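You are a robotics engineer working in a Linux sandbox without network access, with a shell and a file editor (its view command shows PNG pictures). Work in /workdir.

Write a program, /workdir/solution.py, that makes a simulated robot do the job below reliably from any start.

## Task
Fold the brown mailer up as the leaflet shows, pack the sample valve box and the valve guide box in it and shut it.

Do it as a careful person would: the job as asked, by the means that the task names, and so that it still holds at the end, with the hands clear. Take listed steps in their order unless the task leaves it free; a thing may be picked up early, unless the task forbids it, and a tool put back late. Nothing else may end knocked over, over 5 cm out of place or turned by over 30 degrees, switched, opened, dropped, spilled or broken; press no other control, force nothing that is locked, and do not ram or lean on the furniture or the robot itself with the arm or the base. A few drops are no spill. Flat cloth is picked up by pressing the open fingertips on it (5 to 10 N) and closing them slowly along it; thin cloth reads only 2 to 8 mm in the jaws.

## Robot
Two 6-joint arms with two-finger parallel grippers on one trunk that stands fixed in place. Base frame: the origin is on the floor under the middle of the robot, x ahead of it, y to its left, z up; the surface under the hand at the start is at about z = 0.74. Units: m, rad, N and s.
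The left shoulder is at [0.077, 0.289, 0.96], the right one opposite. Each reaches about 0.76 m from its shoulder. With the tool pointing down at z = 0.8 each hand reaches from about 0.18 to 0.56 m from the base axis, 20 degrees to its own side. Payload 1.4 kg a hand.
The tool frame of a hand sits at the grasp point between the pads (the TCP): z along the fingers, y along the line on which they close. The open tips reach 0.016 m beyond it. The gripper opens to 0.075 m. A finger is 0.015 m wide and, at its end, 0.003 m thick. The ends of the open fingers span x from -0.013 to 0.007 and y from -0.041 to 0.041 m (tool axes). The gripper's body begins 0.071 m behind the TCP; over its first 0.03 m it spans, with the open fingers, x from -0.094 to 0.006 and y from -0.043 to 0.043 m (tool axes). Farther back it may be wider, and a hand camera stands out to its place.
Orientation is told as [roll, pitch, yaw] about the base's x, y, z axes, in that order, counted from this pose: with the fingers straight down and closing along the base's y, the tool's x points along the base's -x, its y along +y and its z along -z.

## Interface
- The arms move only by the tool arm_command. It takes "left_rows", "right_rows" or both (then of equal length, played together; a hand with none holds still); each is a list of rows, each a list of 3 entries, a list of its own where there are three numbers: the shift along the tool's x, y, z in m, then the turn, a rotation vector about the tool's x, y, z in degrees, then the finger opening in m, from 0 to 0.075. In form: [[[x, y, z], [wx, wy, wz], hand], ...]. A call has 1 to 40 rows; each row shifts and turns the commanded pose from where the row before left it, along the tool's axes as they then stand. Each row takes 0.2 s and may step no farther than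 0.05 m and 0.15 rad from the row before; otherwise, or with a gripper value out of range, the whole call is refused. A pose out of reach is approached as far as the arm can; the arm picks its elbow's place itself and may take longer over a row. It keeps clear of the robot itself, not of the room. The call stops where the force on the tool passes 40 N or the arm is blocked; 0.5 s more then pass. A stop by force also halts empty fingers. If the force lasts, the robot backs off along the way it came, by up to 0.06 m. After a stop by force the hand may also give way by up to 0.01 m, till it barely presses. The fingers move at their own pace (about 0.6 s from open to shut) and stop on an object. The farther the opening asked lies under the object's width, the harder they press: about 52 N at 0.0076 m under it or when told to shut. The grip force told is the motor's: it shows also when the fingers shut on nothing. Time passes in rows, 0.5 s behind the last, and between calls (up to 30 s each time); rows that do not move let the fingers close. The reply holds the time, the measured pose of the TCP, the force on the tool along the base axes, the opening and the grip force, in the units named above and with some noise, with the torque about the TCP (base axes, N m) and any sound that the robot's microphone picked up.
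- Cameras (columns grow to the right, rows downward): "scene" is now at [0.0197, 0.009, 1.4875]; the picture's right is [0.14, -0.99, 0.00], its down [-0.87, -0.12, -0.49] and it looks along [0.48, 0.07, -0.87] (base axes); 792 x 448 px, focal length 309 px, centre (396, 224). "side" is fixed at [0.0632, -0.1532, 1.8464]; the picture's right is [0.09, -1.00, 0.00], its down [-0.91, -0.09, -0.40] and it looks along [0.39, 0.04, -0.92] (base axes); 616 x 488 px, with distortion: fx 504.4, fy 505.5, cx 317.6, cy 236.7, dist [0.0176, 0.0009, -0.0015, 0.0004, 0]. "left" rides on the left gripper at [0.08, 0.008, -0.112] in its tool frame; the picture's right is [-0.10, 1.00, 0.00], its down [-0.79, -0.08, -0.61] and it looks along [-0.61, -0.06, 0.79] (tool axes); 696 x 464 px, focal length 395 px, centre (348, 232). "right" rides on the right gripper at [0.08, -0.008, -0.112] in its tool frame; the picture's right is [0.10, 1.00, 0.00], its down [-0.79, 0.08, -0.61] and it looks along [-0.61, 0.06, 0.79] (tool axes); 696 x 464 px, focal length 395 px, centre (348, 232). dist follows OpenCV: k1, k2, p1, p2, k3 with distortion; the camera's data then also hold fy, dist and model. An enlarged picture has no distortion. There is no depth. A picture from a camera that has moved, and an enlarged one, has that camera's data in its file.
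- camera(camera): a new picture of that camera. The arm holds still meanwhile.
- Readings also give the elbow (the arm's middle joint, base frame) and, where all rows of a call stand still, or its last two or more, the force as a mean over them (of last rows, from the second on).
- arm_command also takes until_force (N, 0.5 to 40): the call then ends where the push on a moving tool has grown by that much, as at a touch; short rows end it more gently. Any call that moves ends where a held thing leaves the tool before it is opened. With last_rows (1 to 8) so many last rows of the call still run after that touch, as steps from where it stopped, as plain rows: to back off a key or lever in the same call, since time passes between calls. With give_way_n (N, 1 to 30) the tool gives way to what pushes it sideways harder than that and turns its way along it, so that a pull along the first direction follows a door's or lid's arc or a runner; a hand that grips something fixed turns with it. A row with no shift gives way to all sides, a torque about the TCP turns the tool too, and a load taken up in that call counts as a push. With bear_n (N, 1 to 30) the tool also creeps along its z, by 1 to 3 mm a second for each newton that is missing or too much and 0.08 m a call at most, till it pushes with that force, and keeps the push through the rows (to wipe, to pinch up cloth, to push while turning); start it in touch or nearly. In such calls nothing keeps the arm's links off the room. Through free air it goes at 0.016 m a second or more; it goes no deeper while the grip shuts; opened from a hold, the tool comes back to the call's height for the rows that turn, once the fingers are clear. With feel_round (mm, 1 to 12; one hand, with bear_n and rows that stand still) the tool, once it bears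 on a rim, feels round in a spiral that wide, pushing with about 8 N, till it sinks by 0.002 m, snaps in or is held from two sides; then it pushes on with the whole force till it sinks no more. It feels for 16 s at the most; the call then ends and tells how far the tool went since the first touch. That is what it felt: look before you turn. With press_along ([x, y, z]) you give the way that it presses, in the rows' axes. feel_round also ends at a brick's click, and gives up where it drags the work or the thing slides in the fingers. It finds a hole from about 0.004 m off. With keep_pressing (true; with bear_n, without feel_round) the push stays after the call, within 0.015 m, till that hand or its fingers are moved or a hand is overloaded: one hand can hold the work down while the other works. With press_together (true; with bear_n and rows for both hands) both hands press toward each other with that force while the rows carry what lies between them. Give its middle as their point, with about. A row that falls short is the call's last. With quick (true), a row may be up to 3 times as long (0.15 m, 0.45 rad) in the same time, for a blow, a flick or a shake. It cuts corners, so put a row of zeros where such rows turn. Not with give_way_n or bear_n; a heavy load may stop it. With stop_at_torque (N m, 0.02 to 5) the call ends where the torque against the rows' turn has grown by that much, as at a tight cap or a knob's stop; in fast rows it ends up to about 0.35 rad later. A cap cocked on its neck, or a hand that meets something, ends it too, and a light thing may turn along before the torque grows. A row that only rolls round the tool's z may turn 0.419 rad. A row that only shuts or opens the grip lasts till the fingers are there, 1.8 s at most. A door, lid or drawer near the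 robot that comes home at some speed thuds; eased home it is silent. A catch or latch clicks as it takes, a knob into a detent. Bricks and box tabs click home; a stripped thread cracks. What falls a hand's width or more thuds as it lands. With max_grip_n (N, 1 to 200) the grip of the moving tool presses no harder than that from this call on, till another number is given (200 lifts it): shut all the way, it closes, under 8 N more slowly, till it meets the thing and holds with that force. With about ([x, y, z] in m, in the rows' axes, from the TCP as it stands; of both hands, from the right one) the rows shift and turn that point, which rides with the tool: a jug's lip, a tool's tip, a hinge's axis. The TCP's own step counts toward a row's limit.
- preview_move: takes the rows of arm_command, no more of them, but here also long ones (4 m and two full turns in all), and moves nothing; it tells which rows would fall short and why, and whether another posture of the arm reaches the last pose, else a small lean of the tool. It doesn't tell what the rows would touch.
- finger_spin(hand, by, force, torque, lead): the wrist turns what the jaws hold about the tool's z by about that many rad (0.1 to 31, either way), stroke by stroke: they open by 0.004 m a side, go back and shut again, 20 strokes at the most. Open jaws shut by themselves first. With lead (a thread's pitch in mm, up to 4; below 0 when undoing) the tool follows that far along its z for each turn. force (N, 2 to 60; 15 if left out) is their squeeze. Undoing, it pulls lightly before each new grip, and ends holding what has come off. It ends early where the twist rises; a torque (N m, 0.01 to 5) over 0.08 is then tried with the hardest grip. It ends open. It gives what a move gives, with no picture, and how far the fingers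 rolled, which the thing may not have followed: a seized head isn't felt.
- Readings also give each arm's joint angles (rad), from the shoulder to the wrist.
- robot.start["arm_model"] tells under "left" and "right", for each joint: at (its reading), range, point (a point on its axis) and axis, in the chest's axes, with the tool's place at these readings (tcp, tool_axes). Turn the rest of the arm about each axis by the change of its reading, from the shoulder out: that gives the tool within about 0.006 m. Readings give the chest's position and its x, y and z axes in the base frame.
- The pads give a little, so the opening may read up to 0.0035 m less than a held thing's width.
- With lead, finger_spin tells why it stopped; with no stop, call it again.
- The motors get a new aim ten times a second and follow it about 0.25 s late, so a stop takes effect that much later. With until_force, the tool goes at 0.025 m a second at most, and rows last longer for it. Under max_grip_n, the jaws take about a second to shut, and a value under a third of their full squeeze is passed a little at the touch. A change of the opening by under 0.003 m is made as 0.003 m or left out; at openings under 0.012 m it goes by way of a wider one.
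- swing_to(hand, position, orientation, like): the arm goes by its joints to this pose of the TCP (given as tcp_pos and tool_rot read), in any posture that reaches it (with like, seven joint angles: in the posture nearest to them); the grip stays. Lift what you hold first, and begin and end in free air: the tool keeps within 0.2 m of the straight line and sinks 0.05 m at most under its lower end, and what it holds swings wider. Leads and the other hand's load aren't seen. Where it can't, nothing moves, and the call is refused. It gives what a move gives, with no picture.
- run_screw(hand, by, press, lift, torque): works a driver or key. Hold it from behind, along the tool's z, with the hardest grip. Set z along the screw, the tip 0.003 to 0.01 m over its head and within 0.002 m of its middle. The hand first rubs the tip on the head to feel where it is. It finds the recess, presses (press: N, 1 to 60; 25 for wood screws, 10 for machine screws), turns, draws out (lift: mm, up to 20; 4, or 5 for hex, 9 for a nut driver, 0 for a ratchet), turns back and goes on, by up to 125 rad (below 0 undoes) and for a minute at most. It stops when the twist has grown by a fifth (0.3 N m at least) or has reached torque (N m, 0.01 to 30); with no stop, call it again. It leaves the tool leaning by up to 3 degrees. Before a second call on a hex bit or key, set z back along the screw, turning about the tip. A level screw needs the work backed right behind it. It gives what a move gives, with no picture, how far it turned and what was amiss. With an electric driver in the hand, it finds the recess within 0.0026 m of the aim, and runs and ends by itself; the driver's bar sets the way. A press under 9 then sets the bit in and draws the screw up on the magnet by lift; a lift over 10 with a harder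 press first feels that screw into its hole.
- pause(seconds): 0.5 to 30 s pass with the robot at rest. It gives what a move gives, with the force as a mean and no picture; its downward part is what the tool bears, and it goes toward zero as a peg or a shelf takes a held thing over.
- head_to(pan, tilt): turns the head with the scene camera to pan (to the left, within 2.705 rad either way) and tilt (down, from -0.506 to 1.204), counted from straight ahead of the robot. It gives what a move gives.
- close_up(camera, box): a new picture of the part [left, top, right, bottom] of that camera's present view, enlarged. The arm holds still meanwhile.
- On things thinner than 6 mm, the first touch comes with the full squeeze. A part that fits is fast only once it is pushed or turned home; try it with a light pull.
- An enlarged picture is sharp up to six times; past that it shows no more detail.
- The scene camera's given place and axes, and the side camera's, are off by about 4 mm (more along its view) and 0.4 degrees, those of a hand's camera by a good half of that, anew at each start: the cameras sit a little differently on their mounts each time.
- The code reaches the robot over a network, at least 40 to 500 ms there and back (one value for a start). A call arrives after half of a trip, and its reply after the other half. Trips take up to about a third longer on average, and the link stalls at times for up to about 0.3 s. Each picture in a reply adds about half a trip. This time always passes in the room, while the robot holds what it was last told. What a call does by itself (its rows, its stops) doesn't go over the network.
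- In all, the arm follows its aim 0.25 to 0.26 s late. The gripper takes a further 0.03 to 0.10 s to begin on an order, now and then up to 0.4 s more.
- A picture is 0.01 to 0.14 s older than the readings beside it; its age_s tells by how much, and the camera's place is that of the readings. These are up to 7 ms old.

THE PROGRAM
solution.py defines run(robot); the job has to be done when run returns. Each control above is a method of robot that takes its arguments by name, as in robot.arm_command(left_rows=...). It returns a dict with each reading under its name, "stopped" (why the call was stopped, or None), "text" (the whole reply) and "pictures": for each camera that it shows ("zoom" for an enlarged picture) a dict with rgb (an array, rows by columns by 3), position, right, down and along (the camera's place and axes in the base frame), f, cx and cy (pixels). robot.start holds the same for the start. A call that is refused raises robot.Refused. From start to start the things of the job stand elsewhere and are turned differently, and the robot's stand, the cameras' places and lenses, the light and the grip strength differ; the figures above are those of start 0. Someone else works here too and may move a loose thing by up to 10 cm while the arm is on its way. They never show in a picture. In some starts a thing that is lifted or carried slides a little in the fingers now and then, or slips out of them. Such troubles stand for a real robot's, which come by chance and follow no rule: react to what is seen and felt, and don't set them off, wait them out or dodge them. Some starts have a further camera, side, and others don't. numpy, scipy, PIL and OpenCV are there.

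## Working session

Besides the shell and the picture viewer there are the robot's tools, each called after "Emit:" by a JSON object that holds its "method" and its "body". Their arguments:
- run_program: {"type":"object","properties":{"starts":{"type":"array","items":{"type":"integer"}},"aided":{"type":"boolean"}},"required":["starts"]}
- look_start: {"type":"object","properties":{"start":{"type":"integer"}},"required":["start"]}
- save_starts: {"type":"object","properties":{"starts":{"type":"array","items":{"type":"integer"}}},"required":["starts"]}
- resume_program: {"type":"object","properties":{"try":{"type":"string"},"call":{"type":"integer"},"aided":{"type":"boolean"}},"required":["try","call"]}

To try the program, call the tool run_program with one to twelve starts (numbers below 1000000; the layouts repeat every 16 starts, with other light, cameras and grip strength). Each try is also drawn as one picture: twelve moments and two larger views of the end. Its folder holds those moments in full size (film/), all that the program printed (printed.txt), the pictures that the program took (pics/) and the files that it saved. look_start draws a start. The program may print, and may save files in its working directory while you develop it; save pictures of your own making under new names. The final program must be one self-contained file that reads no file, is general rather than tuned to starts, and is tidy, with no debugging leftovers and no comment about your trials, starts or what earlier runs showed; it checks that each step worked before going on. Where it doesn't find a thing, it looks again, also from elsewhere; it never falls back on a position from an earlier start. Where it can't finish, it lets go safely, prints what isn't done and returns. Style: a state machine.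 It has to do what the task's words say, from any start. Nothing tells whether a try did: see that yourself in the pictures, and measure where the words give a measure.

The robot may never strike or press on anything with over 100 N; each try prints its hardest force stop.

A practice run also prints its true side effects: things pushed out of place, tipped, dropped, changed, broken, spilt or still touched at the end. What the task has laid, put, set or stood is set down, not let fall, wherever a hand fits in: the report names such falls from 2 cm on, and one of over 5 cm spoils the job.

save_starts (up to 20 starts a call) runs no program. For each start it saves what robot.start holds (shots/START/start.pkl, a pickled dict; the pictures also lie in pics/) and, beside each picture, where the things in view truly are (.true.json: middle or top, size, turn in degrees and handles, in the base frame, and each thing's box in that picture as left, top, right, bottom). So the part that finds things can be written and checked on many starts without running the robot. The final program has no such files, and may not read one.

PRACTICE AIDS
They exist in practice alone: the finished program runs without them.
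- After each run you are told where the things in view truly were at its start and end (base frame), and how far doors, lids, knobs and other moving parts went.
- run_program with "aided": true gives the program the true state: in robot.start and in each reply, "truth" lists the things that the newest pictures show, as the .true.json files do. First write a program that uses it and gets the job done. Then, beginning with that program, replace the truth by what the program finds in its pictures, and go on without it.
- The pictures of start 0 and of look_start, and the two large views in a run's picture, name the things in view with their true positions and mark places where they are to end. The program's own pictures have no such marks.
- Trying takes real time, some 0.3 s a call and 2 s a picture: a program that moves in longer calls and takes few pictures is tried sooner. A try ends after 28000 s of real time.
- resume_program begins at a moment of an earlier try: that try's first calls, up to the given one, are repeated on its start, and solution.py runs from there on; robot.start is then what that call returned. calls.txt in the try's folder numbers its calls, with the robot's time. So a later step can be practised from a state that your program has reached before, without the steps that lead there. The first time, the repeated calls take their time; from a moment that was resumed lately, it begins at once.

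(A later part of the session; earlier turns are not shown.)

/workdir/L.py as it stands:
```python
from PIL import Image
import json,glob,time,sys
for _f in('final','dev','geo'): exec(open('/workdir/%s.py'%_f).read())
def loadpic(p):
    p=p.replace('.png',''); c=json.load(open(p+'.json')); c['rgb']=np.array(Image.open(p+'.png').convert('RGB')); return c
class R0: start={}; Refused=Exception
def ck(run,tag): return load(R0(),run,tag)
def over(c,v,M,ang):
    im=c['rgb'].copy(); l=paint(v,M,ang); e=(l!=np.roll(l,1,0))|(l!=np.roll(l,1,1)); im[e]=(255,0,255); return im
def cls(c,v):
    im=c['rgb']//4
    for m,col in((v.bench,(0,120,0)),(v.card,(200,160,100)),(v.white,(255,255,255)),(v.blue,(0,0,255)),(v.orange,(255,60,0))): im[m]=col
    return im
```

```bash
cd /workdir; sed -n 1,235p job.py
```

```text
# ---------------------------------------------------------------- the hands' work

PARKS = {BLUE: (0.53, 0.44), ORANGE: (0.39, -0.47)}
# A box's place in the tray, and the degrees by which the hand leans away from the lid and dips its motor side.
BERTHS = {ORANGE: (0.018, 0.0295, 23, 0), BLUE: (0.009, -0.019, 0, 6)}
CREASE = 1.1  # N m that it takes to fold a metre of crease
LID = ('L', 'T', 'lW', 'rW')
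LID_LEFT = on_table([0.35, 0.02, 0.0])
LID_AWAY = on_table([0.372, 0.008, rad(-91)])
HUB = pose([0, 0.06, 0])
SPOTS = np.array([(x, y, 3) for x, y in symmetric([(195, 0), (125, 0), (115, -88), (115, 88), (105, 185)]) + [(0, -90), (0, 175), (0, 255)]]) / 1000
# The fingertip's way behind an ear: the ear's angle, the spot on the flat blank, and the hand's heading, lean and roll.
EAR_WAYS = {'B': [(-8, 130, 76, 25, 52, 70), (45, 130, 82, 40, 53, 60), (85, 130, 86, 60, 52, 40), (105, 130, 84, 70, 47, 25),
                  (125, 129, 77, 80, 46, 12), (142, 129, 71, 88, 46, 2)],
            'F': [(-8, 134, 73, 10, 52, 0), (50, 134, 78, 10, 52, 0), (100, 130, 90, 2, 52, 0), (141, 129, 90, -7, 52, 0)]}
# The way of two fingertips that shut the lid: angles of lid and tuck flap, mm from their hinge on each, and the push.
LID_WAY = [(-3, 86, -3, 44, 0), (0, 104, 13, 44, 2), (4, 116, 22, 42, 4), (18, 117, 28, 40, 4), (32, 117, 32, 38, 4), (44, 117, 34, 37, 4),
           (52, 118, 35, 36, 3.5), (59, 120, 36, 35, 3), (66, 116, 36, 33, 3), (67, 100, 34, 30, 2), (68, 60, 34, 32, 2), (74, 25, 30, 40, 3),
           (82, 15, 30, 45, 4), (90, 8, 28, 45, 9)]


def steps(a, b, by):
    return np.linspace(a, b, int(np.ceil(abs(b - a) / by)) + 1)


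class Hands(Eyes):
    """What the hands can do to the mailer and the two boxes."""

    def at(self, point, z, y, touch=(0, 0)):
        """A tool pose from a fingertip place in the mailer's axes, in mm."""
        return self.M @ aimed(np.array(point) / 1000, z, y, np.array(touch) / 1000)

    def press(self, spots, force, spot=(0, 0)):
        """Set hovering fingertips down gently at their poses and bear on them."""
        self.move({a: [raised(T, 0.007)] for a, T in spots.items()})
        self.settle(list(spots), 0.002)
        self.move({a: [raised(T, -0.002), Go(T, None, -force * UP, spot)] for a, T in spots.items()}, 0.022)

    def pin(self, arm, point, z, y, opening=0.07, force=20):
        """Hold the card down with both fingertips."""
        T = max((self.at(point, z, np.multiply(y, flip)) for flip in (1, -1)),
                key=lambda T: self.ease(arm, [T, raised(T, 0.09)], opening))
        self.travel(arm, raised(T, 0.09), opening)
        self.press({arm: T}, force)

    def unpin(self, arm):
        self.move({arm: [arm.goal(), raised(arm.goal(), 0.09)]})

    def stroke(self, arm, points):
        """Poses that lead the shut fingertips over points, as many of them as are in easy reach."""
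        best = (0, 0, [])
        blocks = STAND + [self.leaflet] + self.box_blocks()
        for lean, roll in ((3, 0), (3, 1), (3, -1), (18, 1), (18, -1), (32, 1), (32, -1)):
            way = []
            for p in points:
                away = unit((p - [0.06, 0.3 * arm.s, 0]) * [1, 1, 0])
                T = aimed(p, leaning(lean, away), np.cross(UP, away)) @ pose([0, 0, 0], Rz(roll * np.pi / 2))
                joints = [arm.joints_for(raised(T, h)) for h in (0, 0.05)]
                if p[0] < 0.265 or min(map(slack, joints)) < 0.08 or min(gap(*balls(arm, q, 0), blocks) for q in joints) < 0.005:
                    break
                way.append(T)
            best = max(best, (len(way), -lean, way), key=lambda b: b[:2])
        return best[2]

    def slide_blank(self, goal, weight=6):
        """Bear on the flat blank with both hands, far apart, and slide it towards goal, as far as one stroke gets."""
        places = [between(self.M @ HUB, goal @ HUB, u) @ inv(HUB) for u in np.linspace(0, 1, 13)]
        arms, best = (self.left, self.right), (0, None)
        strokes = [[(spot, self.stroke(arm, [apply(M, spot) for M in places])) for spot in SPOTS] for arm in arms]
        for (one, left), (two, right) in itertools.product(*strokes):
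            span, count = min(norm(one - two), 0.32), 0
            for poses in zip(left, right) if span > 0.2 and min(len(left), len(right)) * span > best[0] else ():
                (a, ra), (b, rb) = (balls(arm, arm.joints_for(T), 0) for arm, T in zip(arms, poses))
                if (norm(a[:, None] - b, axis=2) - ra[:, None] - rb).min() < 0.03:
                    break
                count += 1
            if count > 1 and count * span > best[0]:
                best = (count * span, {self.left: left[:count], self.right: right[:count]})
        if not best[0]:
            raise Stuck('the hands do not reach the flat mailer')
        ways = best[1]
        for arm, way in ways.items():
            self.travel(arm, raised(way[0], 0.04), 0.0)
        self.press({arm: way[0] for arm, way in ways.items()}, weight)
        self.move({arm: [Go(B, None, weight * (0.4 * unit((B - A)[:3, 3] + 1e-9) - UP)) for A, B in zip(way, way[1:])]
                   for arm, way in ways.items()}, 0.08, rest=1)
        self.move({arm: [way[-1], raised(way[-1], 0.05)] for arm, way in ways.items()})

    def wall_grasp(self, x, lean, flip, upright):
        """A tool pose, in the mailer's axes, that has the front wall's top between the fingertips."""
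        return frames({'F': upright})['F'] @ aimed([x, -0.101, 0.0015], [np.sin(rad(lean)), np.cos(rad(lean)), 0], UP * flip)

    def pinch(self, arm, T, near):
        self.travel(arm, near, 0.04)
        self.move({arm: [T]})
        self.settle([arm], 0.002)
        arm.holding = True
        self.move({arm: [Go(T, 0.0)]}, rest=5, max_grip_n=35)

    def let_go(self, arm, away=None):
        T = arm.goal()
        self.move({arm: [T, Go(T, 0.03)]}, rest=2, max_grip_n=200)
        arm.holding = False
        self.move({arm: [backed(T, 0.05) if away is None else away]})

    def hold_front(self, arm, x=0.05):
        """Hold the mailer down by its upright front wall, from the arm's own side."""
        T, upright = (self.M @ self.wall_grasp(-x * arm.s, 42 * arm.s, arm.s, angle) for angle in (self.angles['F'], 89))
        self.pinch(arm, T, raised(T, 0.045))
        self.move({arm: [Go(upright, None, -4 * UP), Go(upright, None, -12 * UP)]}, 0.05)
        self.angles['F'] = 88

    def turn_tray(self, goal):
        """Take the mailer by its upright front wall and slide it to goal."""
        places, options = [between(self.M, goal, u) for u in np.linspace(0, 1, 9)], []
        for arm, x, lean, flip in itertools.product(self.arms.values(), (-0.06, -0.03, 0.03, 0.06), (0, 15, -15, 30, -30), (1, -1)):
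            way = [M @ self.wall_grasp(x, lean, flip, 85) for M in places]
            ease = self.ease(arm, way + [raised(way[0], 0.045), raised(way[-1], 0.045)], 0.04)
            if ease > 0:
                room = min(gap(*(b[10:] for b in balls(arm, arm.joints_for(T), 0)), self.panels(M, LID)) for M, T in zip(places, way))
                options.append((min(ease, 8 * room), arm, way))
        if not options:
            raise Stuck('no hand can turn the mailer')
        _, arm, way = max(options, key=lambda o: o[0])
        self.go_home(self.other(arm))
        self.pinch(arm, way[0], raised(way[0], 0.045))
        self.move({arm: [raised(T, 0.001) for T in way]}, 0.08, rest=2)
        self.M = goal
        self.let_go(arm)

    def ease(self, arm, poses, grip=0.0):
        """How easily the arm takes these poses: under zero, it cannot."""
        joints = [arm.joints_for(T) for T in poses]
        spare = min(map(slack, joints))
        if spare < 0.02:
            return -1.0
        return min(spare - 0.02, 5 * min(gap(*balls(arm, q, grip), STAND + [self.leaflet]) for q in joints))

    def crease(self, hinges, out, length, roll=38, weight=24, squeeze=14):
        """Break a flat flap's crease: one fingertip comes against its edge, the other stands behind the hinge, and the hand rolls."""
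        out, wide = np.array([*out, 0.0]), length + 12

        def hand(hinge, flip, degrees, width, height=0, beyond=0):
            z, y = leaning(degrees, out), leaning(degrees + 90, out)
            return self.at([*hinge, 3 + height] + (beyond - 12) * out, z, y * flip, (0, -flip * width / 2))

        def poses(*where):
            return (hand(*where, -5, wide, 40, 8), hand(*where, -5, wide, 3.5, 8), hand(*where, -5, wide, 3.5, -6), hand(*where, -5, wide),
                    hand(*where, roll, wide - 3), hand(*where, roll, 75), backed(hand(*where, roll, 75, 30), 0.02))

        arm, way, flip = max(((a, poses(h, f), f) for a in self.arms.values() for h in hinges for f in (1, -1)),
                             key=lambda option: self.ease(*option[:2], 0.075))
        outward, outer, inner = self.M[:3, :3] @ out, (0, flip * wide / 2000), (0, -flip * wide / 2000)
        self.travel(arm, way[0], wide / 1000)
        self.press({arm: way[1]}, 1.5, outer)
        self.move({arm: [Go(way[2], None, -1.5 * (UP + outward), outer)]}, 0.03, rest=1)
        shift = pose(outward * (outward @ (arm.tool() - way[3])[:3, 3]))
        down, rolled, end, away = (shift @ T for T in way[3:])
        self.move({arm: [Go(down, None, -3 * UP)]}, 0.03)
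        for degrees in range(5):
            level = between(down, rolled, degrees / (roll + 5))
            self.move({arm: [Go(level, None, -weight * UP, inner)]}, 0.03)
            if np.cross(UP, arm.torque) @ outward < 0.012 * weight:  # the inner fingertip bears its share
                break
        self.move({arm: [Go(level, (wide - 13) / 1000, -weight * UP, inner)]}, rest=3, max_grip_n=squeeze)
        self.move({arm: [Go(rolled, None, -weight * UP, inner)]}, 0.09, rest=4)
        self.move({arm: [Go(end, 0.075, -weight * UP, inner)]}, rest=2, max_grip_n=200)
        self.move({arm: [end, away]})

    def behind(self, panel, angles, point, z, y, force, opening=0.0, spot=(0, 0)):
        """The fingertip pushing on the outer face of a panel, at a point given as on the flat blank."""
        F = frames({**self.angles, **angles})[panel]
        p = apply(F, [point[0] / 1000, point[1] / 1000, -0.002])
        p[2] = max(p[2], 0.002)
        return Go(self.M @ aimed(p, z, y, spot), opening, self.M[:3, :3] @ F[:3, 2] * force, spot)

    def wedge(self, arm, T, out):
        """Slide the fingertips along the bench under a flap's raised edge, to T."""
        out = self.M[:3, :3] @ out
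        self.travel(arm, raised(pose(out * 0.04) @ T, 0.04), 0.0)
        self.press({arm: pose(out * 0.04) @ T}, 1.5)
        for push in (2, 3.5, 5):
            self.move({arm: [Go(T, None, -1.5 * UP - push * out)]}, 0.03)
            if out @ (arm.tool() - T)[:3, 3] < 0.005:
                return
        self.move({arm: [pose(out * 0.04) @ T]}, 0.05)
        raise Stuck('the fingertips do not get under the flap')

    def raise_wall(self, arm, wall, x, arc, hold=12):
        """Push the front or back wall up and well beyond upright; arc lists (degrees, mm from the hinge)."""
        out = Y if wall == 'B' else -Y
        arc = [(a, np.interp(a, *zip(*arc))) for a in np.unique(np.r_[steps(arc[0][0], arc[-1][0], 10), [a for a, r in arc]])]
        way = max(([self.behind(wall, {wall: a}, (x, out[1] * (56.5 + r)), leaning(52, -out), out * flip, CREASE * 180 / r * min(1, a / 15))
                    for a, r in arc] for flip in (1, -1)), key=lambda w: self.ease(arm, [go.pose for go in w]))
        self.wedge(arm, way[0].pose, out)
        self.move({arm: way})
        self.pause(hold)
        self.move({arm: [backed(way[-1].pose, 0.13)]})
        self.angles[wall] = 87

    def fold_ear(self, arm, wall, hold=11):
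        """Push an ear on the arm's side round its upright hinge, well beyond square; low down, so that its wall stays put."""
        side, back, ear = -arm.s, (1 if wall == 'B' else -1), arm.name[0] + wall + 'E'
        table, way = np.array(EAR_WAYS[wall]), []
        for a in steps(table[0, 0], table[-1, 0], 15):
            out, height, heading, lean, roll = (np.interp(a, table[:, 0], column) for column in table.T[1:])
            towards = -side * np.cos(rad(heading)) * X + np.sin(rad(heading)) * Y
            z = leaning(lean, towards)
            way.append(self.behind(ear, {ear: a}, (side * out, back * height), z, turn(z * side * rad(roll)) @ np.cross(UP, towards),
                                   CREASE * 57 / 40 * (a > 0)))
        ready = pose(self.M[:3, :3] @ Y * back * 0.012) @ way[0].pose
        self.travel(arm, pose(self.M[:3, :3] @ [side * 0.04, 0, 0.02]) @ ready, 0.0)
        self.move({arm: [ready]}, 0.07)
        self.settle([arm], 0.002)
        self.move({arm: way})
        self.pause(hold)
        self.move({arm: [go.pose for go in way[:5:-1]] + [raised(backed(way[6].pose, 0.04), 0.03)]})
        self.angles[ear] = 90

    def stand_back(self, arm):
        """Bring the back wall upright, by a push behind the lid's wing."""
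        side, wing = -arm.s, arm.name[0] + 'W'
        towards = -side * np.cos(rad(15)) * X + np.sin(rad(15)) * Y
        way = [self.behind(wing, {'B': a}, (side * 115, 175), leaning(60, towards), side * towards, 0) for a in (56, 70, 82, 94)]
        aside = pose(self.M[:3, :3] @ X * side * 0.05)
        self.travel(arm, aside @ way[0].pose, 0.0)
        self.move({arm: way}, 0.07, rest=3)
        self.move({arm: [way[2].pose, aside @ way[2].pose]})
        self.angles['B'] = 86

    def behind_side(self, arm, outer, rolled, inward, forward, along, opening=0):
        """A fingertip behind the inner wall on the arm's side: angles of the wall and of its roll, the hand's leans, and mm."""
        side, key = -arm.s, arm.name[0]
```

```bash
cd /workdir; sed -n 236,460p job.py
```

```text
        R = Rx(rad(forward)) @ Ry(side * rad(inward))
        angles = {key + 'O': outer, key + 'T': rolled / 2, key + 'I': rolled / 2}
        force = CREASE * 110 / (42 if rolled else 112) * min(1, outer / 15)
        return self.behind(key + 'I', angles, (side * np.interp(outer, (20, 90), (208, 205)), along), R @ -UP, R @ -X, force,
                           opening / 1000, (0.006 * forward / 40, side * opening / 2000))

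    def raise_side(self, arm, holder):
        """Tip the tray to get under its flat side, raise that against the ears, and bend its inner half over them."""
        side, held = -arm.s, holder.goal()
        rise = [self.behind_side(arm, a, 0, np.interp(a, (30, 90), (52, 35)), np.interp(a, (20, 90), (0, 25)), -30) for a in steps(0, 90, 10)]
        over = [self.behind_side(arm, 90, a, np.interp(a, (0, 70), (35, 0)), np.interp(a, (0, 60), (25, 40)), np.interp(a, (0, 80), (-30, 0)))
                for a in steps(10, 80, 10)]
        edge = self.M @ pose([-side * 0.093, 0, 0])
        self.move({holder: [held, edge @ pose([0, 0, 0], Ry(-side * rad(5.5))) @ inv(edge) @ held]}, 0.05)
        try:
            self.wedge(arm, rise[0].pose, side * X)
        finally:
            self.move({holder: [held]}, 0.05)
        self.move({holder: [Go(held, None, -16 * UP)]})
        self.move({arm: rise})
        self.move({arm: over}, 0.08)
        self.move({arm: [self.behind_side(arm, 90, 80, 0, 40, 0, 56)]}, 0.025)

    def catch_side(self, arm):
        """Take a half rolled side wall between the fingers and bring it upright."""
        wall, T = arm.name[0] + 'O', self.behind_side(arm, 90, 90, 0, 40, 0, 62).pose
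        way = [self.M @ frames({wall: a})[wall] @ inv(self.M @ frames({wall: 90})[wall]) @ T for a in steps(min(self.angles[wall], 88), 96, 10)]
        self.travel(arm, backed(way[0], 0.06), 0.062)
        self.move({arm: way}, 0.05)

    def roll_side(self, arm):
        """Fold the inner wall down over the ears, between the fingers."""
        way = [self.behind_side(arm, 90, a, 0, 40, np.interp(a, (80, 155), (0, 20)), opening)
               for a, opening in ((95, 58), (115, 52), (135, 42), (155, 28), (172, 16))]
        self.move({arm: way[:2]}, 0.025)
        self.move({arm: way[2:]}, 0.025)

    def latch(self, arm):
        """Close the fingers on the doubled side wall, so that its tabs stand over their slots, and press it home with the palm."""
        side, key, clicks = -arm.s, arm.name[0], self.clicks
        T, outward = self.M @ aimed([side * 0.089, 0.024, 0.012], leaning(46, Y), -X, (0.006, 0)), self.M[:3, 0] * side
        self.move({arm: [Go(raised(T, 0.012), 0.017)]}, 0.03, rest=2)
        self.move({arm: [Go(T, None, -3 * UP)]}, 0.02, rest=1)
        for opening, push in ((0.013, 5), (0.009, 5), (0.009, 22), (0.0, 22), (0.013, 24),
                              (0.013, 6), (0.008, 6), (0.008, 28), (0.0, 28), (0.013, 30)):
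            self.move({arm: [Go(T, opening, 3 * outward - push * UP)]}, 0.03, rest=3)
            if self.clicks > clicks:
                break
        self.move({arm: [Go(T, 0.013, -12 * UP), Go(T, None, -22 * UP)]}, 0.02, rest=2)
        self.move({arm: [raised(T, 0.004), Go(raised(T, 0.004), 0.03)]}, rest=2)
        self.move({arm: [raised(T, 0.08)]})
        self.angles.update(zip((key + 'O', key + 'T', key + 'I'), (90, 90, 90) if self.clicks > clicks else (52, 36, 72)))

    def push_round(self, arm, way, free, hold=11):
        """Push a panel round its hinge till it stops, keep it there, and come back.

        The way has a place for each few degrees, the first `free` of them short of the panel. The fingertip's measured
        place tells how far the panel has got and whether the push suffices. The other hand takes the reaction."""
        holder = self.other(arm)
        held, bearing = holder.goal(), holder.wrench[:3]
        tips = [apply(go.pose, [*go.spot, TIP]) for go in way]
        last, at, gain, stalls = len(way) - 1, free, 0.7, 0
        self.move({arm: [go.pose for go in way[:free]]})
        while at < last and stalls < (2 if at > 0.86 * last else 6):
            goal, force = min(at + 4, last), gain * way[at].force
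            reaction = Go(held, None, bearing - force, torque=np.cross(apply(held, [0, 0, TIP]) - tips[at], force))
            self.move({arm: [way[goal]._replace(force=force)], holder: [reaction]})
            tip = apply(arm.tool(), [*way[goal].spot, TIP])
            now = min(range(max(free, at - 6), min(at + 12, last) + 1), key=lambda k: abs(unit(way[k].force) @ (tip - tips[k])))
            gain = np.clip(gain + 0.1 * (goal - 1 - now), 0.5, 1.8)
            at, stalls = max(at, now), (stalls + 1) * (now <= at)
        if at > 0.8 * last:
            self.pause(hold)
        back = way[at:last // 2:-3] or [way[at]]
        self.move({arm: [go.pose for go in back] + [backed(back[-1].pose, 0.06)], holder: [Go(held, None, bearing)]})
        if at <= 0.8 * last:
            raise Stuck('a flap jams')

    def hold_lid(self, arm):
        """Hold the upright lid from the arm's side, across its flat wing."""
        T = self.M @ frames(self.angles)['L'] @ aimed([-arm.s * 0.064, 0.182, 0.0015], [arm.s * 0.9, -0.43, 0], UP * arm.s)
        self.pinch(arm, T, backed(T, 0.09))

    def fold_tuck(self, arm):
        """Push the tuck flap of the upright lid over, well beyond square."""
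        side = -arm.s
        way = [self.behind('T', {'T': a}, (side * 15, 273), leaning(35, -side * X), -side * Y, 1.4 * CREASE * 154 / 44, spot=(0.004, 0))
               for a in steps(0, 124, 4)]
        self.travel(arm, backed(way[0].pose, 0.05), 0.0)
        self.push_round(arm, way, 4)
        self.angles['T'] = 90

    def fold_wing(self, arm):
        """Push the lid's wing on the arm's side round its upright hinge, well beyond square; low down, so that the lid stays up."""
        side, wing, way = -arm.s, arm.name[0] + 'W', []
        for a in steps(-20, 160, 4):
            towards = Rz(-side * rad(np.interp(a, (60, 160), (15, 48)))) @ X * -side
            way.append(self.behind(wing, {wing: a}, (side * 124, 166), leaning(62, towards), side * towards, 1.2 * CREASE * 100 / 42,
                                   spot=(np.interp(a, (20, 160), (0.006, -0.003)), 0)))
        self.travel(arm, pose(self.M[:3, 0] * side * 0.04) @ way[0].pose, 0.0)
        self.push_round(arm, way, 5)
        self.angles[wing] = 90

    def astride_lid(self, arm, lid, tuck, on_lid, on_tuck, force):
        """One fingertip on the lid and the other on the tuck flap, so many mm from the hinge between them."""
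        places, side = frames({**self.angles, 'L': lid, 'T': tuck}), -arm.s
        back = apply(places['L'], [side * 0.015, 0.2291 - on_lid / 1000, 0])
        span = back - apply(places['T'], [side * 0.015, 0.2291 + on_tuck / 1000, 0])
        spot = (0.004, -side * norm(span) / 2)
        z = np.cross(unit(span), X) - 0.45 * side * X
        return Go(self.M @ aimed(back, z, -side * span, spot), norm(span), -force * UP, spot)

    def shut(self, arm):
        """Fold the lid down between two fingertips that keep the tuck flap bent in, so that it enters behind the front wall."""
        way = [self.astride_lid(arm, *row) for row in LID_WAY]
        self.travel(arm, backed(way[0].pose, 0.03), way[0].grip)
        self.move({arm: way[:1]})
        self.settle([arm], 0.002)
        for go in way[1:]:
            self.move({arm: [go]}, 0.05)
        self.pause(10)
        T = arm.goal()
        self.move({arm: [T, raised(T, 0.06)]}, 0.04)
        self.angles.update(L=90, T=90)

    def grasp_for(self, arm, name, goals, dips, tilts):
        """A grasp across a box's width, in the box's axes, and the one of these poses where it is easiest to set down; or None."""
        B, size, options = self.boxes[name], SIZES[name], []
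        for dip, tilt, flip in itertools.product(dips, tilts, (1, -1)):
            R = Rx(rad(tilt)) @ Ry(rad(dip * flip))
            grasp = aimed(UP * (size[2] / 2 - 0.014 + 0.012 * abs(np.sin(rad(tilt)))), R @ -UP, R @ Y * flip)
            ease = self.ease(arm, [B @ grasp, backed(B @ grasp, 0.06)], 0.075)
            for G in goals if ease > 0.02 else ():
                spare = min(ease, self.ease(arm, [G @ grasp, backed(G @ grasp, 0.08)], 0.05), 0.6)
                if spare > 0.02:
                    options.append((abs(dip) / 30 + abs(tilt) / 8 - spare, grasp, G))
        return min(options, key=lambda option: option[0])[1:] if options else None

    def take_box(self, arm, name, grasp):
        """Close the fingers on a box, after a last look from just above it. Gives the tool's pose."""
        B, size = self.boxes[name], SIZES[name]
        self.travel(arm, backed(B @ grasp, 0.06), 0.075)
        self.move({arm: [backed(B @ grasp, 0.028)]}, 0.06)
        seen, share = fit_box(self.hand_view(arm), name, B)
        if share < 0.25 or stride(B, seen, 0.015, 0.25) > 1:
            raise Stuck('the %s is no longer where it was seen' % name)
        T = seen @ grasp
        self.move({arm: [backed(T, 0.028), T]}, 0.05)
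        self.settle([arm], 0.002)
        if arm.tool()[2, 3] > T[2, 3] + 0.005:
            raise Stuck('a finger has come down on the %s' % name)
        self.move({arm: [Go(T, 0.0)]}, rest=7, max_grip_n=12)
        if abs(arm.width - size[1]) > 0.006:
            raise Stuck('the fingers have missed the %s' % name)
        del self.boxes[name]
        arm.cargo = np.array([[*apply(inv(grasp), X * x), norm(size[1:]) / 2, 0] for x in np.linspace(-0.42, 0.42, 5) * size[0]])
        return T

    def set_down(self, arm, T, check=True):
        """Lower the box in the fingers until it stands, and let go."""
        self.move({arm: [raised(T, 0.015)]}, 0.07)
        self.settle([arm], 0.0015)
        self.move({arm: [raised(T, -0.002)]}, 0.02)
        if check and arm.tool()[2, 3] > T[2, 3] + 0.008:
            raise Stuck('the box does not go down')
        arm.cargo = arm.cargo[:0]
        self.move({arm: [Go(raised(T, -0.001), max(arm.width, 0.034) + 0.009)]}, rest=3, max_grip_n=200)
        self.move({arm: [raised(T, 0.015), raised(backed(T, 0.07), 0.015)]}, [0.04, 0.1])

    def carry(self, arm, name, plan, rise):
        """Bring a box to the plan's pose, coming in so high over it; if that goes wrong, put it back."""
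        if plan is None:
            raise Stuck('the %s is out of reach' % name)
        grasp, G = plan
        origin, T = self.take_box(arm, name, grasp), G @ grasp
        over = G @ pose([0, 0, rise]) @ grasp
        beside = pose(self.M[:3, 0] * -arm.s * 0.23) @ over
        way = [raised(beside, -0.045), beside, over] if rise > 0.05 else [over]
        try:
            self.move({arm: [raised(origin, 0.04)]})
            self.travel(arm, way[0])
            self.move({arm: way}, 0.09)
            self.set_down(arm, T)
        except (Stuck, self.robot.Refused) as trouble:
            if len(arm.cargo) and 'left the tool' not in str(trouble):
                self.move({arm: [raised(arm.goal(), max(0, over[2, 3] - arm.goal()[2, 3]))]})
                self.travel(arm, raised(origin, 0.04))
                self.set_down(arm, origin, False)
            raise
        self.boxes[name] = raised(on_table(flat_of(G)), SIZES[name][2] / 2)

    def is_parked(self, name):
        return name in self.boxes and norm(self.boxes[name][:2, 3] - PARKS[name]) < 0.04 and abs(self.boxes[name][0, 0]) < 0.45

    def park(self, arm, name):
        """Set a box aside, lying along the bench if the grasp allows it."""
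        self.see_box(name)
        goals = [pose([*PARKS[name], TABLE + SIZES[name][2] / 2], Rz(a)) for a in np.arange(0, 2 * np.pi, np.pi / 8)]
        leans = (0, 15, -15, 30, -30, -45), (0, 12, -12, 24, -24)
        self.carry(arm, name, self.grasp_for(arm, name, goals[4::8], *leans) or self.grasp_for(arm, name, goals, *leans), 0.04)

    def pack(self, arm, name):
        """Set a box into the tray, clear of the one that is in it, and tipped about its length so that the hand clears the lid."""
        (_, width, height), (x, y, tip, dip) = SIZES[name], BERTHS[name]
        for other, B in self.packed.items():
            y = max(y - 0.004, min(y, B[1, 3] - (width + SIZES[other][1]) / 2 - 0.005))
        edge = np.sign(tip) * width / 2
        G = self.M @ pose([x, y - edge, CARD], Rx(rad(tip))) @ pose([0, edge, height / 2])
        self.carry(arm, name, self.grasp_for(arm, name, [G, G @ pose([0, 0, 0], Rz(np.pi))], [dip], [0]), 0.092)

    def withdraw(self):
        """After a step that broke off: stop pushing, open the fingers and draw the hands back, a holding one last."""
        for arm in sorted(self.arms.values(), key=lambda a: a.holding):
            T, arm.cargo, arm.holding = arm.tool(), arm.cargo[:0], False
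            ways = [away for away in (raised(backed(T, 0.06), 0.02), raised(T, 0.07), backed(T, 0.07)) if self.ease(arm, [away]) > -0.1]
            if ways and stride(T, arm.home(), 0.05, 0.2) > 1:
                self.move({arm: [T, Go(T, min(0.075, max(0.02, arm.width + 0.012)))]}, rest=2, max_grip_n=200)
                self.move({arm: ways[:1]}, 0.06)
```

```bash
cd /workdir; cat dev.py; cat /tmp/f1.py; cat vb.py; cat mk.sh rs.sh exp_full.py tail.py sub.py
```

```text
import pickle,sys,time
np.set_printoptions(precision=3,suppress=True,linewidth=200)
def P(*a):
    with open('out.txt','a') as f: f.write(' '.join(map(str,a))+'\n')
class Spy:
    def __init__(s,robot,n=0,known=None): s.r=robot; s.n=n; s.start=robot.start; s.Refused=robot.Refused; s.known=known or {}; s.t=0; s.g=None; s.log=[]; s.note(robot.start); s.tag=''
    def note(s,r):
        for t in r.get('truth',[]): s.known[t['name']]=t
        s.truth=list(s.known.values())
    def __getattr__(s,k):
        f=getattr(s.r,k)
        def g(**kw):
            s.n+=1; s.tag=where(); r=f(**kw); s.note(r); s.t=r.get('t',s.t)
            for a in r:
                if a in('stopped','text','t','taken','truth','pictures','chest position','chest axes','head pan, tilt','stops so far') or a.startswith('left') or a.startswith('right') or 'times' in a: continue
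                if a=='heard' and str(r[a]).count('click')==0 and 'thud' not in str(r[a]) and 'crack' not in str(r[a]): continue
                P('  ~',s.n,s.tag,a[:40],str(r[a])[:60])
            if s.g is not None and 'left_tcp_pos' in r:
                h={}
                for n,a in s.g.arms.items(): h[n]=(a.tool_at(inverse(a.s,told_pose(r,n)),a.way),r[n+'_grip_width'],a.goal(),r[n+'_wrist_force'],r[n+'_finger_force'])
                pickle.dump(dict(n=s.n,hands=h,truth=s.truth,M=s.g.M,boxes=dict(s.g.boxes),tag=s.tag,t=s.t,raw={n:(inverse(a.s,a.told),inverse(a.s,told_pose(r,n)),r[n+'_wrist_force'],r[n+'_torque']) for n,a in s.g.arms.items()}),open('log.pkl','ab'))
            return r
        return g
SHORT={'front wall':'F','back wall':'B','lid':'L','tuck flap':'T','front ear':'FE','back ear':'BE','outer wall':'O','wall top':'T','inner wall':'I','lid wing':'W'}
def truth_angles(tr):
    o={}
    for t in tr:
        if 'now' in t:
            n=t['name'][13:]; p=''
            for w in('left ','right '):
                if n.startswith(w): p=w[0]; n=n[len(w):]
            o[p+SHORT.get(n,n)]=t['now']
    return o
def truth_M(tr):
    t=[t for t in tr if t['name']=='brown mailer']
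    return on_table([*t[0]['centre'][:2],rad(t[0]['yaw'])]) if t else None
def truth_boxes(tr): return {t['name']:pose(t['centre'],Rz(rad(t['yaw']))) for t in tr if t['name'] in('sample valve box','valve guide box')}
def angs(tr,only=None):
    o=['%s=%.0f'%kv for kv in sorted(truth_angles(tr).items()) if abs(kv[1])>1.5 and (only is None or kv[0] in only)]
    return ' '.join(o+['M(%d %d %d)%d/%d'%(t['centre'][0]*1e3,t['centre'][1]*1e3,t['centre'][2]*1e3-741,t['yaw'],t['tilt']) for t in tr if t['name']=='brown mailer'])
def where():
    f=sys._getframe(2); o=[]
    while f:
        n=f.f_code.co_name
        if n in vars(Hands) or n in('travel','see_box','see_blank','see_mailer','learn_arm'): o.append(n)
        f=f.f_back
    return '<'.join(o[:3])
def save(g,tag):
    r=g.robot; d={k:v for k,v in g.__dict__.items() if k not in('arms','left','right','robot','reply','wide')}; d['pan']=None
    pickle.dump((r.n,r.known,d,{n:a.__dict__ for n,a in g.arms.items()}),open('st_%s.pkl'%tag,'wb'))
def load(robot,run,tag):
    n,known,d,arms=pickle.load(open('/workdir/runs/%s/st_%s.pkl'%(run,tag),'rb')); g=Dev.__new__(Dev); g.__dict__.update(d); g.robot=Spy(robot,n,known); g.arms={}; g.reply=robot.start
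    for k,v in arms.items(): a=Arm.__new__(Arm); a.__dict__.update(v); g.arms[k]=a
    g.left,g.right=g.arms['left'],g.arms['right']; g.robot.g=g; g.tries=Counter()
    if isinstance(g.packed,set): g.packed={k:pose([0.02,0.025,0.013]) for k in g.packed}
    return g
def fresh(robot):
    g=Dev(Spy(robot)); g.robot.g=g; return g
CHEAT=False; MAXTRY=99
def fmt(a): return ' '.join('%s=%.0f'%kv for kv in a.items() if abs(kv[1])>1.5)
def dM(A,B): return '(%.0f %.0f %.1f)'%tuple(flat_of(inv(A)@B)*[1e3,1e3,57.3])
class Dev(Job):
    shift=np.eye(4)
    def enlarged(g,points):
        v=Job.enlarged(g,points); g.zoomed=g.robot.n; return v
    def see_blank(g):
        Job.see_blank(g); T=truth_M(g.robot.truth)
        if T is not None: g.shift=g.M@inv(T)
    def see_mailer(g,choices):
        T=truth_M(g.robot.truth); prior=(g.M,dict(g.angles))
        try: Job.see_mailer(g,choices)
        except Stuck:
            if not CHEAT: raise
            P('   vision stuck')
        if T is None: return
        T=g.shift@truth_M(g.robot.truth); ta=truth_angles(g.robot.truth)
        pickle.dump(dict(n=g.zoomed,prior=prior,choices=choices,M=T,angles=ta,mounting=g.mounting,boxes={k:g.shift@v for k,v in truth_boxes(g.robot.truth).items()}),open('looks.pkl','ab'))
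        off={k:g.angles[k]-v for k,v in ta.items() if k in g.angles and abs(g.angles[k]-v)>5}
        P('   vis',dM(T,g.M),fmt(off))
        if CHEAT: g.M=T; g.angles={k:(lambda v:v*(abs(v)>1.5))(ta.get(k,0)) for k in PANELS}
    def see_box(g,name):
        Job.see_box(g,name); T=truth_boxes(g.robot.truth).get(name)
        if T is not None: P('   box',name[:6],dM(g.shift@T,g.boxes[name]),'at',T[:3,3]) if stride(pose((g.shift@T)[:3,3]),pose(g.boxes[name][:3,3]),0.005,1)>1 else 0
    def attempt(g,action):
        try: action()
        except (Stuck,g.robot.Refused) as e:
            import traceback; P('  BROKE',g.robot.n,str(e)[:130],'<'.join(f.name for f in traceback.extract_tb(e.__traceback__)[1:5])); return False
        return True
    def step(g,state):
        n=g.robot.n; save(g,n); before=truth_angles(g.robot.truth)
        if getattr(g,'until','') and g.until in state.task or g.tries[state.task]>MAXTRY: raise SystemExit
        ok=Job.step(g,state); now=truth_angles(g.robot.truth) or g.angles; before=before or getattr(g,'seen',{}); g.seen=dict(now)
        P('%d %s: %s %s t%d'%(n,state.task[:28],' '.join('%s=%.0f'%(k,v) for k,v in now.items() if abs(v-before.get(k,0))>2.5),'(%.0f %.0f %.0f)'%tuple(flat_of(g.M)*[1e3,1e3,57.3]) if g.M is not None else '',g.robot.t)); return ok
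    def survey(g):
        Job.survey(g); t=[t for t in g.robot.truth if 'leaflet' in t['name']]
        P('   leaflet',flat_of(g.leaflet[0]),'%.2f'%g.leaflet[1][1],[(x['centre'][:2],x['yaw']) for x in t])
def fit_mailer(view, M, angles, choices, W=2, reg=20):
    solid = cv2.morphologyEx(view.card.astype(np.uint8), cv2.MORPH_OPEN, np.ones((9, 9)))
    count, parts, stats, _ = cv2.connectedComponentsWithStats(solid)
    main = (parts == 1 + stats[1:, 4].argmax()).astype(np.uint8)
    card = view.card & (cv2.dilate(main, np.ones((5, 5))) > 0)
    telling = np.flatnonzero(card)
    light = view.light.ravel()[telling]; light=light-np.median(light)
    bench = cv2.bitwise_not(view.bench.astype(np.uint8) * 255)
    def cost(place, angles):
        image = paint(view, on_table(place), angles)
        numbers = image.ravel()[telling]
        counts, sums = np.bincount(numbers), np.bincount(numbers, light)
        astray = np.count_nonzero(image > bench) + counts[0]
        return astray - W * np.sum(sums ** 2 / (counts + 30)), astray
    place, angles = flat_of(M), dict(angles)
    for steps in ([0.016, 0.016, 0.12], [0.003, 0.003, 0.02]):
        place = descend(lambda x: cost(x, angles)[0], place, steps, 3)[0]
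        for group in choices:
            angles = min([{**angles, **rival} for rival in group]+[angles], key=lambda a: cost(place, a)[0])
    names = sorted({next(iter(group[0])) for group in choices}); first=np.array([angles[n] for n in names])
    x = descend(lambda x: cost(x[:3], {**angles, **dict(zip(names, x[3:]))})[0]+reg*np.sum(((x[3:]-first)/10)**2), [*place, *first],
                [0.0016, 0.0016, 0.012] + [4] * len(names), 3)[0]
    angles.update(zip(names, x[3:]))
    return on_table(x[:3]), angles, cost(x[:3], angles)[1] / max(1, card.sum())
def prep(e):
    M,an=e['prior']; an=dict(an); ch=[g for g in e['choices'] if len(g)>1]
    for w in 'FB':
        for k in 'lr':
            if an[w]>55 and an[k+w+'E']==0: an[k+w+'E']=-8
    latched=an['lO']>80 or an['rO']>80
    ch+=[[{k:an[k]}] for k in (['L'] if latched else ['B'] if an['B']>55 else [])+['T']*int(an['T']>8)]
    return M,an,ch
# vision bench: exec, then bench(fit)
exec(open('/workdir/vt.py').read())
from multiprocessing import Pool
cv2.setNumThreads(1)
def stage(e):
    a=e['angles']; g=lambda k:a.get(k,0)
    return 'shut' if g('L')>30 else 'lid' if g('T')>50 else 'tray' if g('lO')>80 and g('rO')>80 else 'side' if g('rO')>30 else 'ears' if g('rFE')>30 else 'away' if abs(flat_of(e['M'])[2])>1 else 'B' if g('B')>50 else 'F' if g('F')>50 else 'flat'
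def data(pats=('055_*','056_*','057_*','058_*')):
    o=[]
    for p in pats:
        for e in looks(p): e['stage']=stage(e); e['id']=os.path.basename(e['d']).replace('start','')+':%d'%e['n']; o.append(e)
    return o
def one(i):
    e=DATA[i]; v=View(picture_of(e),e['mounting']); t=time.time(); M,an,bad=FIT(v,e)
    return flat_of(inv(e['M'])@M)*[1e3,1e3,57.3],{k:an[k]-x for k,x in e['angles'].items() if k in an},bad,time.time()-t
def bench(fit,D,show=(2.5,1.0,7,0.1)):
    global FIT,DATA; FIT,DATA=fit,D
    with Pool(2) as p: R=p.map(one,range(len(D)))
    for s in('flat','F','B','away','ears','side','tray','lid','shut'):
        r=[x for x,e in zip(R,D) if e['stage']==s]
        if r: d=np.array([x[0] for x in r]); print('%-5s n%d mean %s sd %s max %s bad %.3f/%.3f t%.1f'%(s,len(r),d.mean(0).round(1),d.std(0).round(1),abs(d).max(0).round(1),np.median([x[2] for x in r]),max(x[2] for x in r),np.mean([x[3] for x in r])))
    if show:
        for x,e in zip(R,D):
            off={k:v for k,v in x[1].items() if abs(v)>show[2]}
            if norm(x[0][:2])>show[0] or abs(x[0][2])>show[1] or off or x[2]>show[3]: print('  ',e['id'],e['stage'],x[0].round(1),fmt(off),'%.2f'%x[2])
    return R
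cd /workdir; cat core.py vis.py eyes.py job.py machine.py > final.py; cat final.py dev.py ${1:-exp.py} tail.py > solution.py; python3 -c "import ast;ast.parse(open('solution.py').read())"
# sh rs.sh RUN CALL [until] [cheat]
cd /workdir; cat > exp.py <<F
CHEAT=${4:-True}
def print(*a): P(*a) if a[0][0].isupper() else 0
def run(robot):
    g=load(robot,'$1',$2); g.until='$3'; g.run()
F
sh mk.sh
CHEAT=True
def print(*a): P(*a) if a[0][0].isupper() else 0
def run(robot): fresh(robot).run()
_run=run
def run(robot):
    import traceback
    try: _run(robot)
    except SystemExit: P('until')
    except Exception as e: P('EXC',type(e).__name__,str(e)[:200],[(f.name,f.lineno) for f in traceback.extract_tb(e.__traceback__)][1:7])
def sub(f,*pairs):
    s=open(f).read()
    for a,b in zip(pairs[::2],pairs[1::2]):
        assert s.count(a)==1,(f,a,s.count(a)); s=s.replace(a,b)
    open(f,'w').write(s)
def between(f,a,b,new):
    s=open(f).read(); i=s.index(a); j=s.index(b,i) if b else len(s); open(f,'w').write(s[:i]+new+s[j:])
```

```bash
cd /workdir; ls -lt /tmp/*.py | head; cat vt.py; nproc; cat fake.py
```

```text
-rw-r--r-- 1 agent agent  459 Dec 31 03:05 /tmp/q.py
-rw-r--r-- 1 agent agent 1933 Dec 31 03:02 /tmp/f1.py
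-rw-r--r-- 1 agent agent  673 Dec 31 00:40 /tmp/t.py
-rw-r--r-- 1 agent agent  559 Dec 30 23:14 /tmp/tab.py
-rw-r--r-- 1 agent agent  615 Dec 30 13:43 /tmp/dry.py
# vision test on looks.pkl: python3 vt.py 'glob' [show n...]
exec(open('/workdir/L.py').read())
def looks(pat):
    o=[]
    for d in sorted(glob.glob('/workdir/runs/'+pat)):
        if not os.path.exists(d+'/looks.pkl'): continue
        f=open(d+'/looks.pkl','rb')
        while True:
            try: e=pickle.load(f)
            except EOFError: break
            fs=[p for p in sorted(glob.glob(d+'/pics/*_zoom.png'))]; e['d']=d; o.append(e)
    return o
import os
def picture_of(e):
    k=e.get('pic')
    if k is None:
        lines=[l.split() for l in open(e['d']+'/calls.txt')]; zs=[int(l[0]) for l in lines if len(l)>3 and l[3]=='close_up']; fs=sorted(glob.glob(e['d']+'/pics/*_zoom.png'),key=lambda p:int(os.path.basename(p).split('_')[0]))
        k=fs[zs[-len(fs):].index(e['n'])]
    return loadpic(k)
2
# offline dry run of the state machine: python3 fake.py START [clearance mm]; vision is stubbed, steps are taken to succeed
import sys,pickle,os,json
from PIL import Image
src=open('/workdir/solution.py').read(); G={'__name__':'x'}; exec(src,G); exec(open('/workdir/geo.py').read(),G); G['Image']=Image; globals().update({k:v for k,v in G.items() if k[:2]!='__' and k!='print'})
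os.chdir('/tmp')
for f in('log.pkl','out.txt','looks.pkl'): os.path.exists(f) and os.remove(f)
G['save']=lambda *a:None
class Refused(Exception): pass
class Fake:
    Refused=Refused
    def __init__(s,n):
        s.start=pickle.load(open('/workdir/shots/%d/start.pkl'%n,'rb')); s.start['truth']=[]
        for c in('scene','side','left','right'):
            p='/workdir/shots/%d/pics/000_%s.true.json'%(n,c)
            if os.path.exists(p): t=json.load(open(p)); s.start['truth']+=t if isinstance(t,list) else t['things']
        s.T={a:told_pose(s.start,a) for a in SIDE}; s.w={a:0.075 for a in SIDE}; s.box=0
    def rep(s):
        r={'stopped':None,'t':0,'heard':'click'*(where().startswith('latch')),'pictures':{**s.start['pictures'],'zoom':s.start['pictures']['scene']}}
        for a in SIDE:
            r[a+'_tcp_pos']=s.T[a][:3,3]; r[a+'_tool_rot']=Rotation.from_matrix(s.T[a][:3,:3]@DOWN).as_euler('xyz'); r[a+'_wrist_force']=[0,0,0]; r[a+'_grip_width']=max(s.w[a],s.box); r[a+'_finger_force']=0; r[a+'_torque']=[0,0,0]
        return r
    def swing_to(s,hand,position,orientation,like):
        s.T[hand]=pose(position,Rotation.from_euler('xyz',orientation).as_matrix()@DOWN); return s.rep()
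    def arm_command(s,**k):
        s.box=0.039*(k.get('max_grip_n')==12) if 'max_grip_n' in k else s.box
        for a in SIDE:
            for r in k.get(a+'_rows',[]):
                assert norm(r[0])<=0.05 and norm(rad(r[1]))<=0.15 and 0<=r[2]<=0.075,r
                s.T[a]=s.T[a]@twist(np.r_[r[0],rad(r[1])]); s.w[a]=r[2]
        return s.rep()
    def __getattr__(s,k): return lambda **kw:s.rep()
f=Fake(int(sys.argv[1])); D=G['Dev']; tr=f.start['truth']
G['LAG'][:]=0; G['PLAY'][:]=0; G['yielding']=lambda *a:np.zeros(6)
G['find_leaflet']=lambda v:(pose([0.611,-0.474,0.873],Rz(rad(-10))),[0.1,0.24,0.135]) if sys.argv[1]=='10' else (pose([0.75,-0.45,0.873]),[0.1,0.24,0.135])
def sb(g):
    if g.M is None: g.M=truth_M(tr)
def sx(g,name): g.boxes.setdefault(name,truth_boxes(tr)[name])
def sl(g,goal,_o=G['Hands'].slide_blank): _o(g,goal); g.M=goal
def la(g,arm,count):
    n=sum(bool(g.way_to(arm,T,0.075)) for T in g.viewpoints(arm,count)); g.sights[arm.name]+=[0]*n
D.see_blank=sb; D.see_box=sx; D.see_mailer=lambda g,c:g.mailer_view(*itertools.chain(*c)); D.slide_blank=sl; D.learn_arm=la
G['fit_box']=lambda v,n,B:(B,1)
if os.environ.get('PRE'): exec(os.environ['PRE'],G)
if len(sys.argv)>2:
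    REP={}; lim=float(sys.argv[2])/1000; only=sys.argv[3:]
    def fo(g,paths,*a,_o=G['Rig'].follow,**k):
        key=where()
        if REP.get('key')!=key: flush(); REP['key']=key
        if not only or any(o in key for o in only):
          for marks in list(zip(*paths.values()))[::-1][::2]:
            h={n:(x.goal(),max(x.grip,0.003)) for n,x in g.arms.items()}
            for x,m in zip(paths,marks): h[x.name]=(x.tool_at(m[0],np.zeros(6)),m[1])
            for kk,v in clearances(h,g.M,g.angles,lim).items() if g.M is not None else ():
                if kk[0] in[x.name[0] for x in paths] or kk[2]=='LEFT': REP.setdefault('c',{})[kk]=min(v,REP.get('c',{}).get(kk,99))
        return _o(g,paths,*a,**k)
    def flush():
        if REP.get('c'): P('    ',REP['key'],' '.join('%s.%s/%s=%d'%(*k,v) for k,v in REP['c'].items() if not(k[1]=='tip' and k[2] in('table','base'))))
        REP.clear()
    G['Rig'].follow=fo
G['run'](f); print(open('out.txt').read())
```

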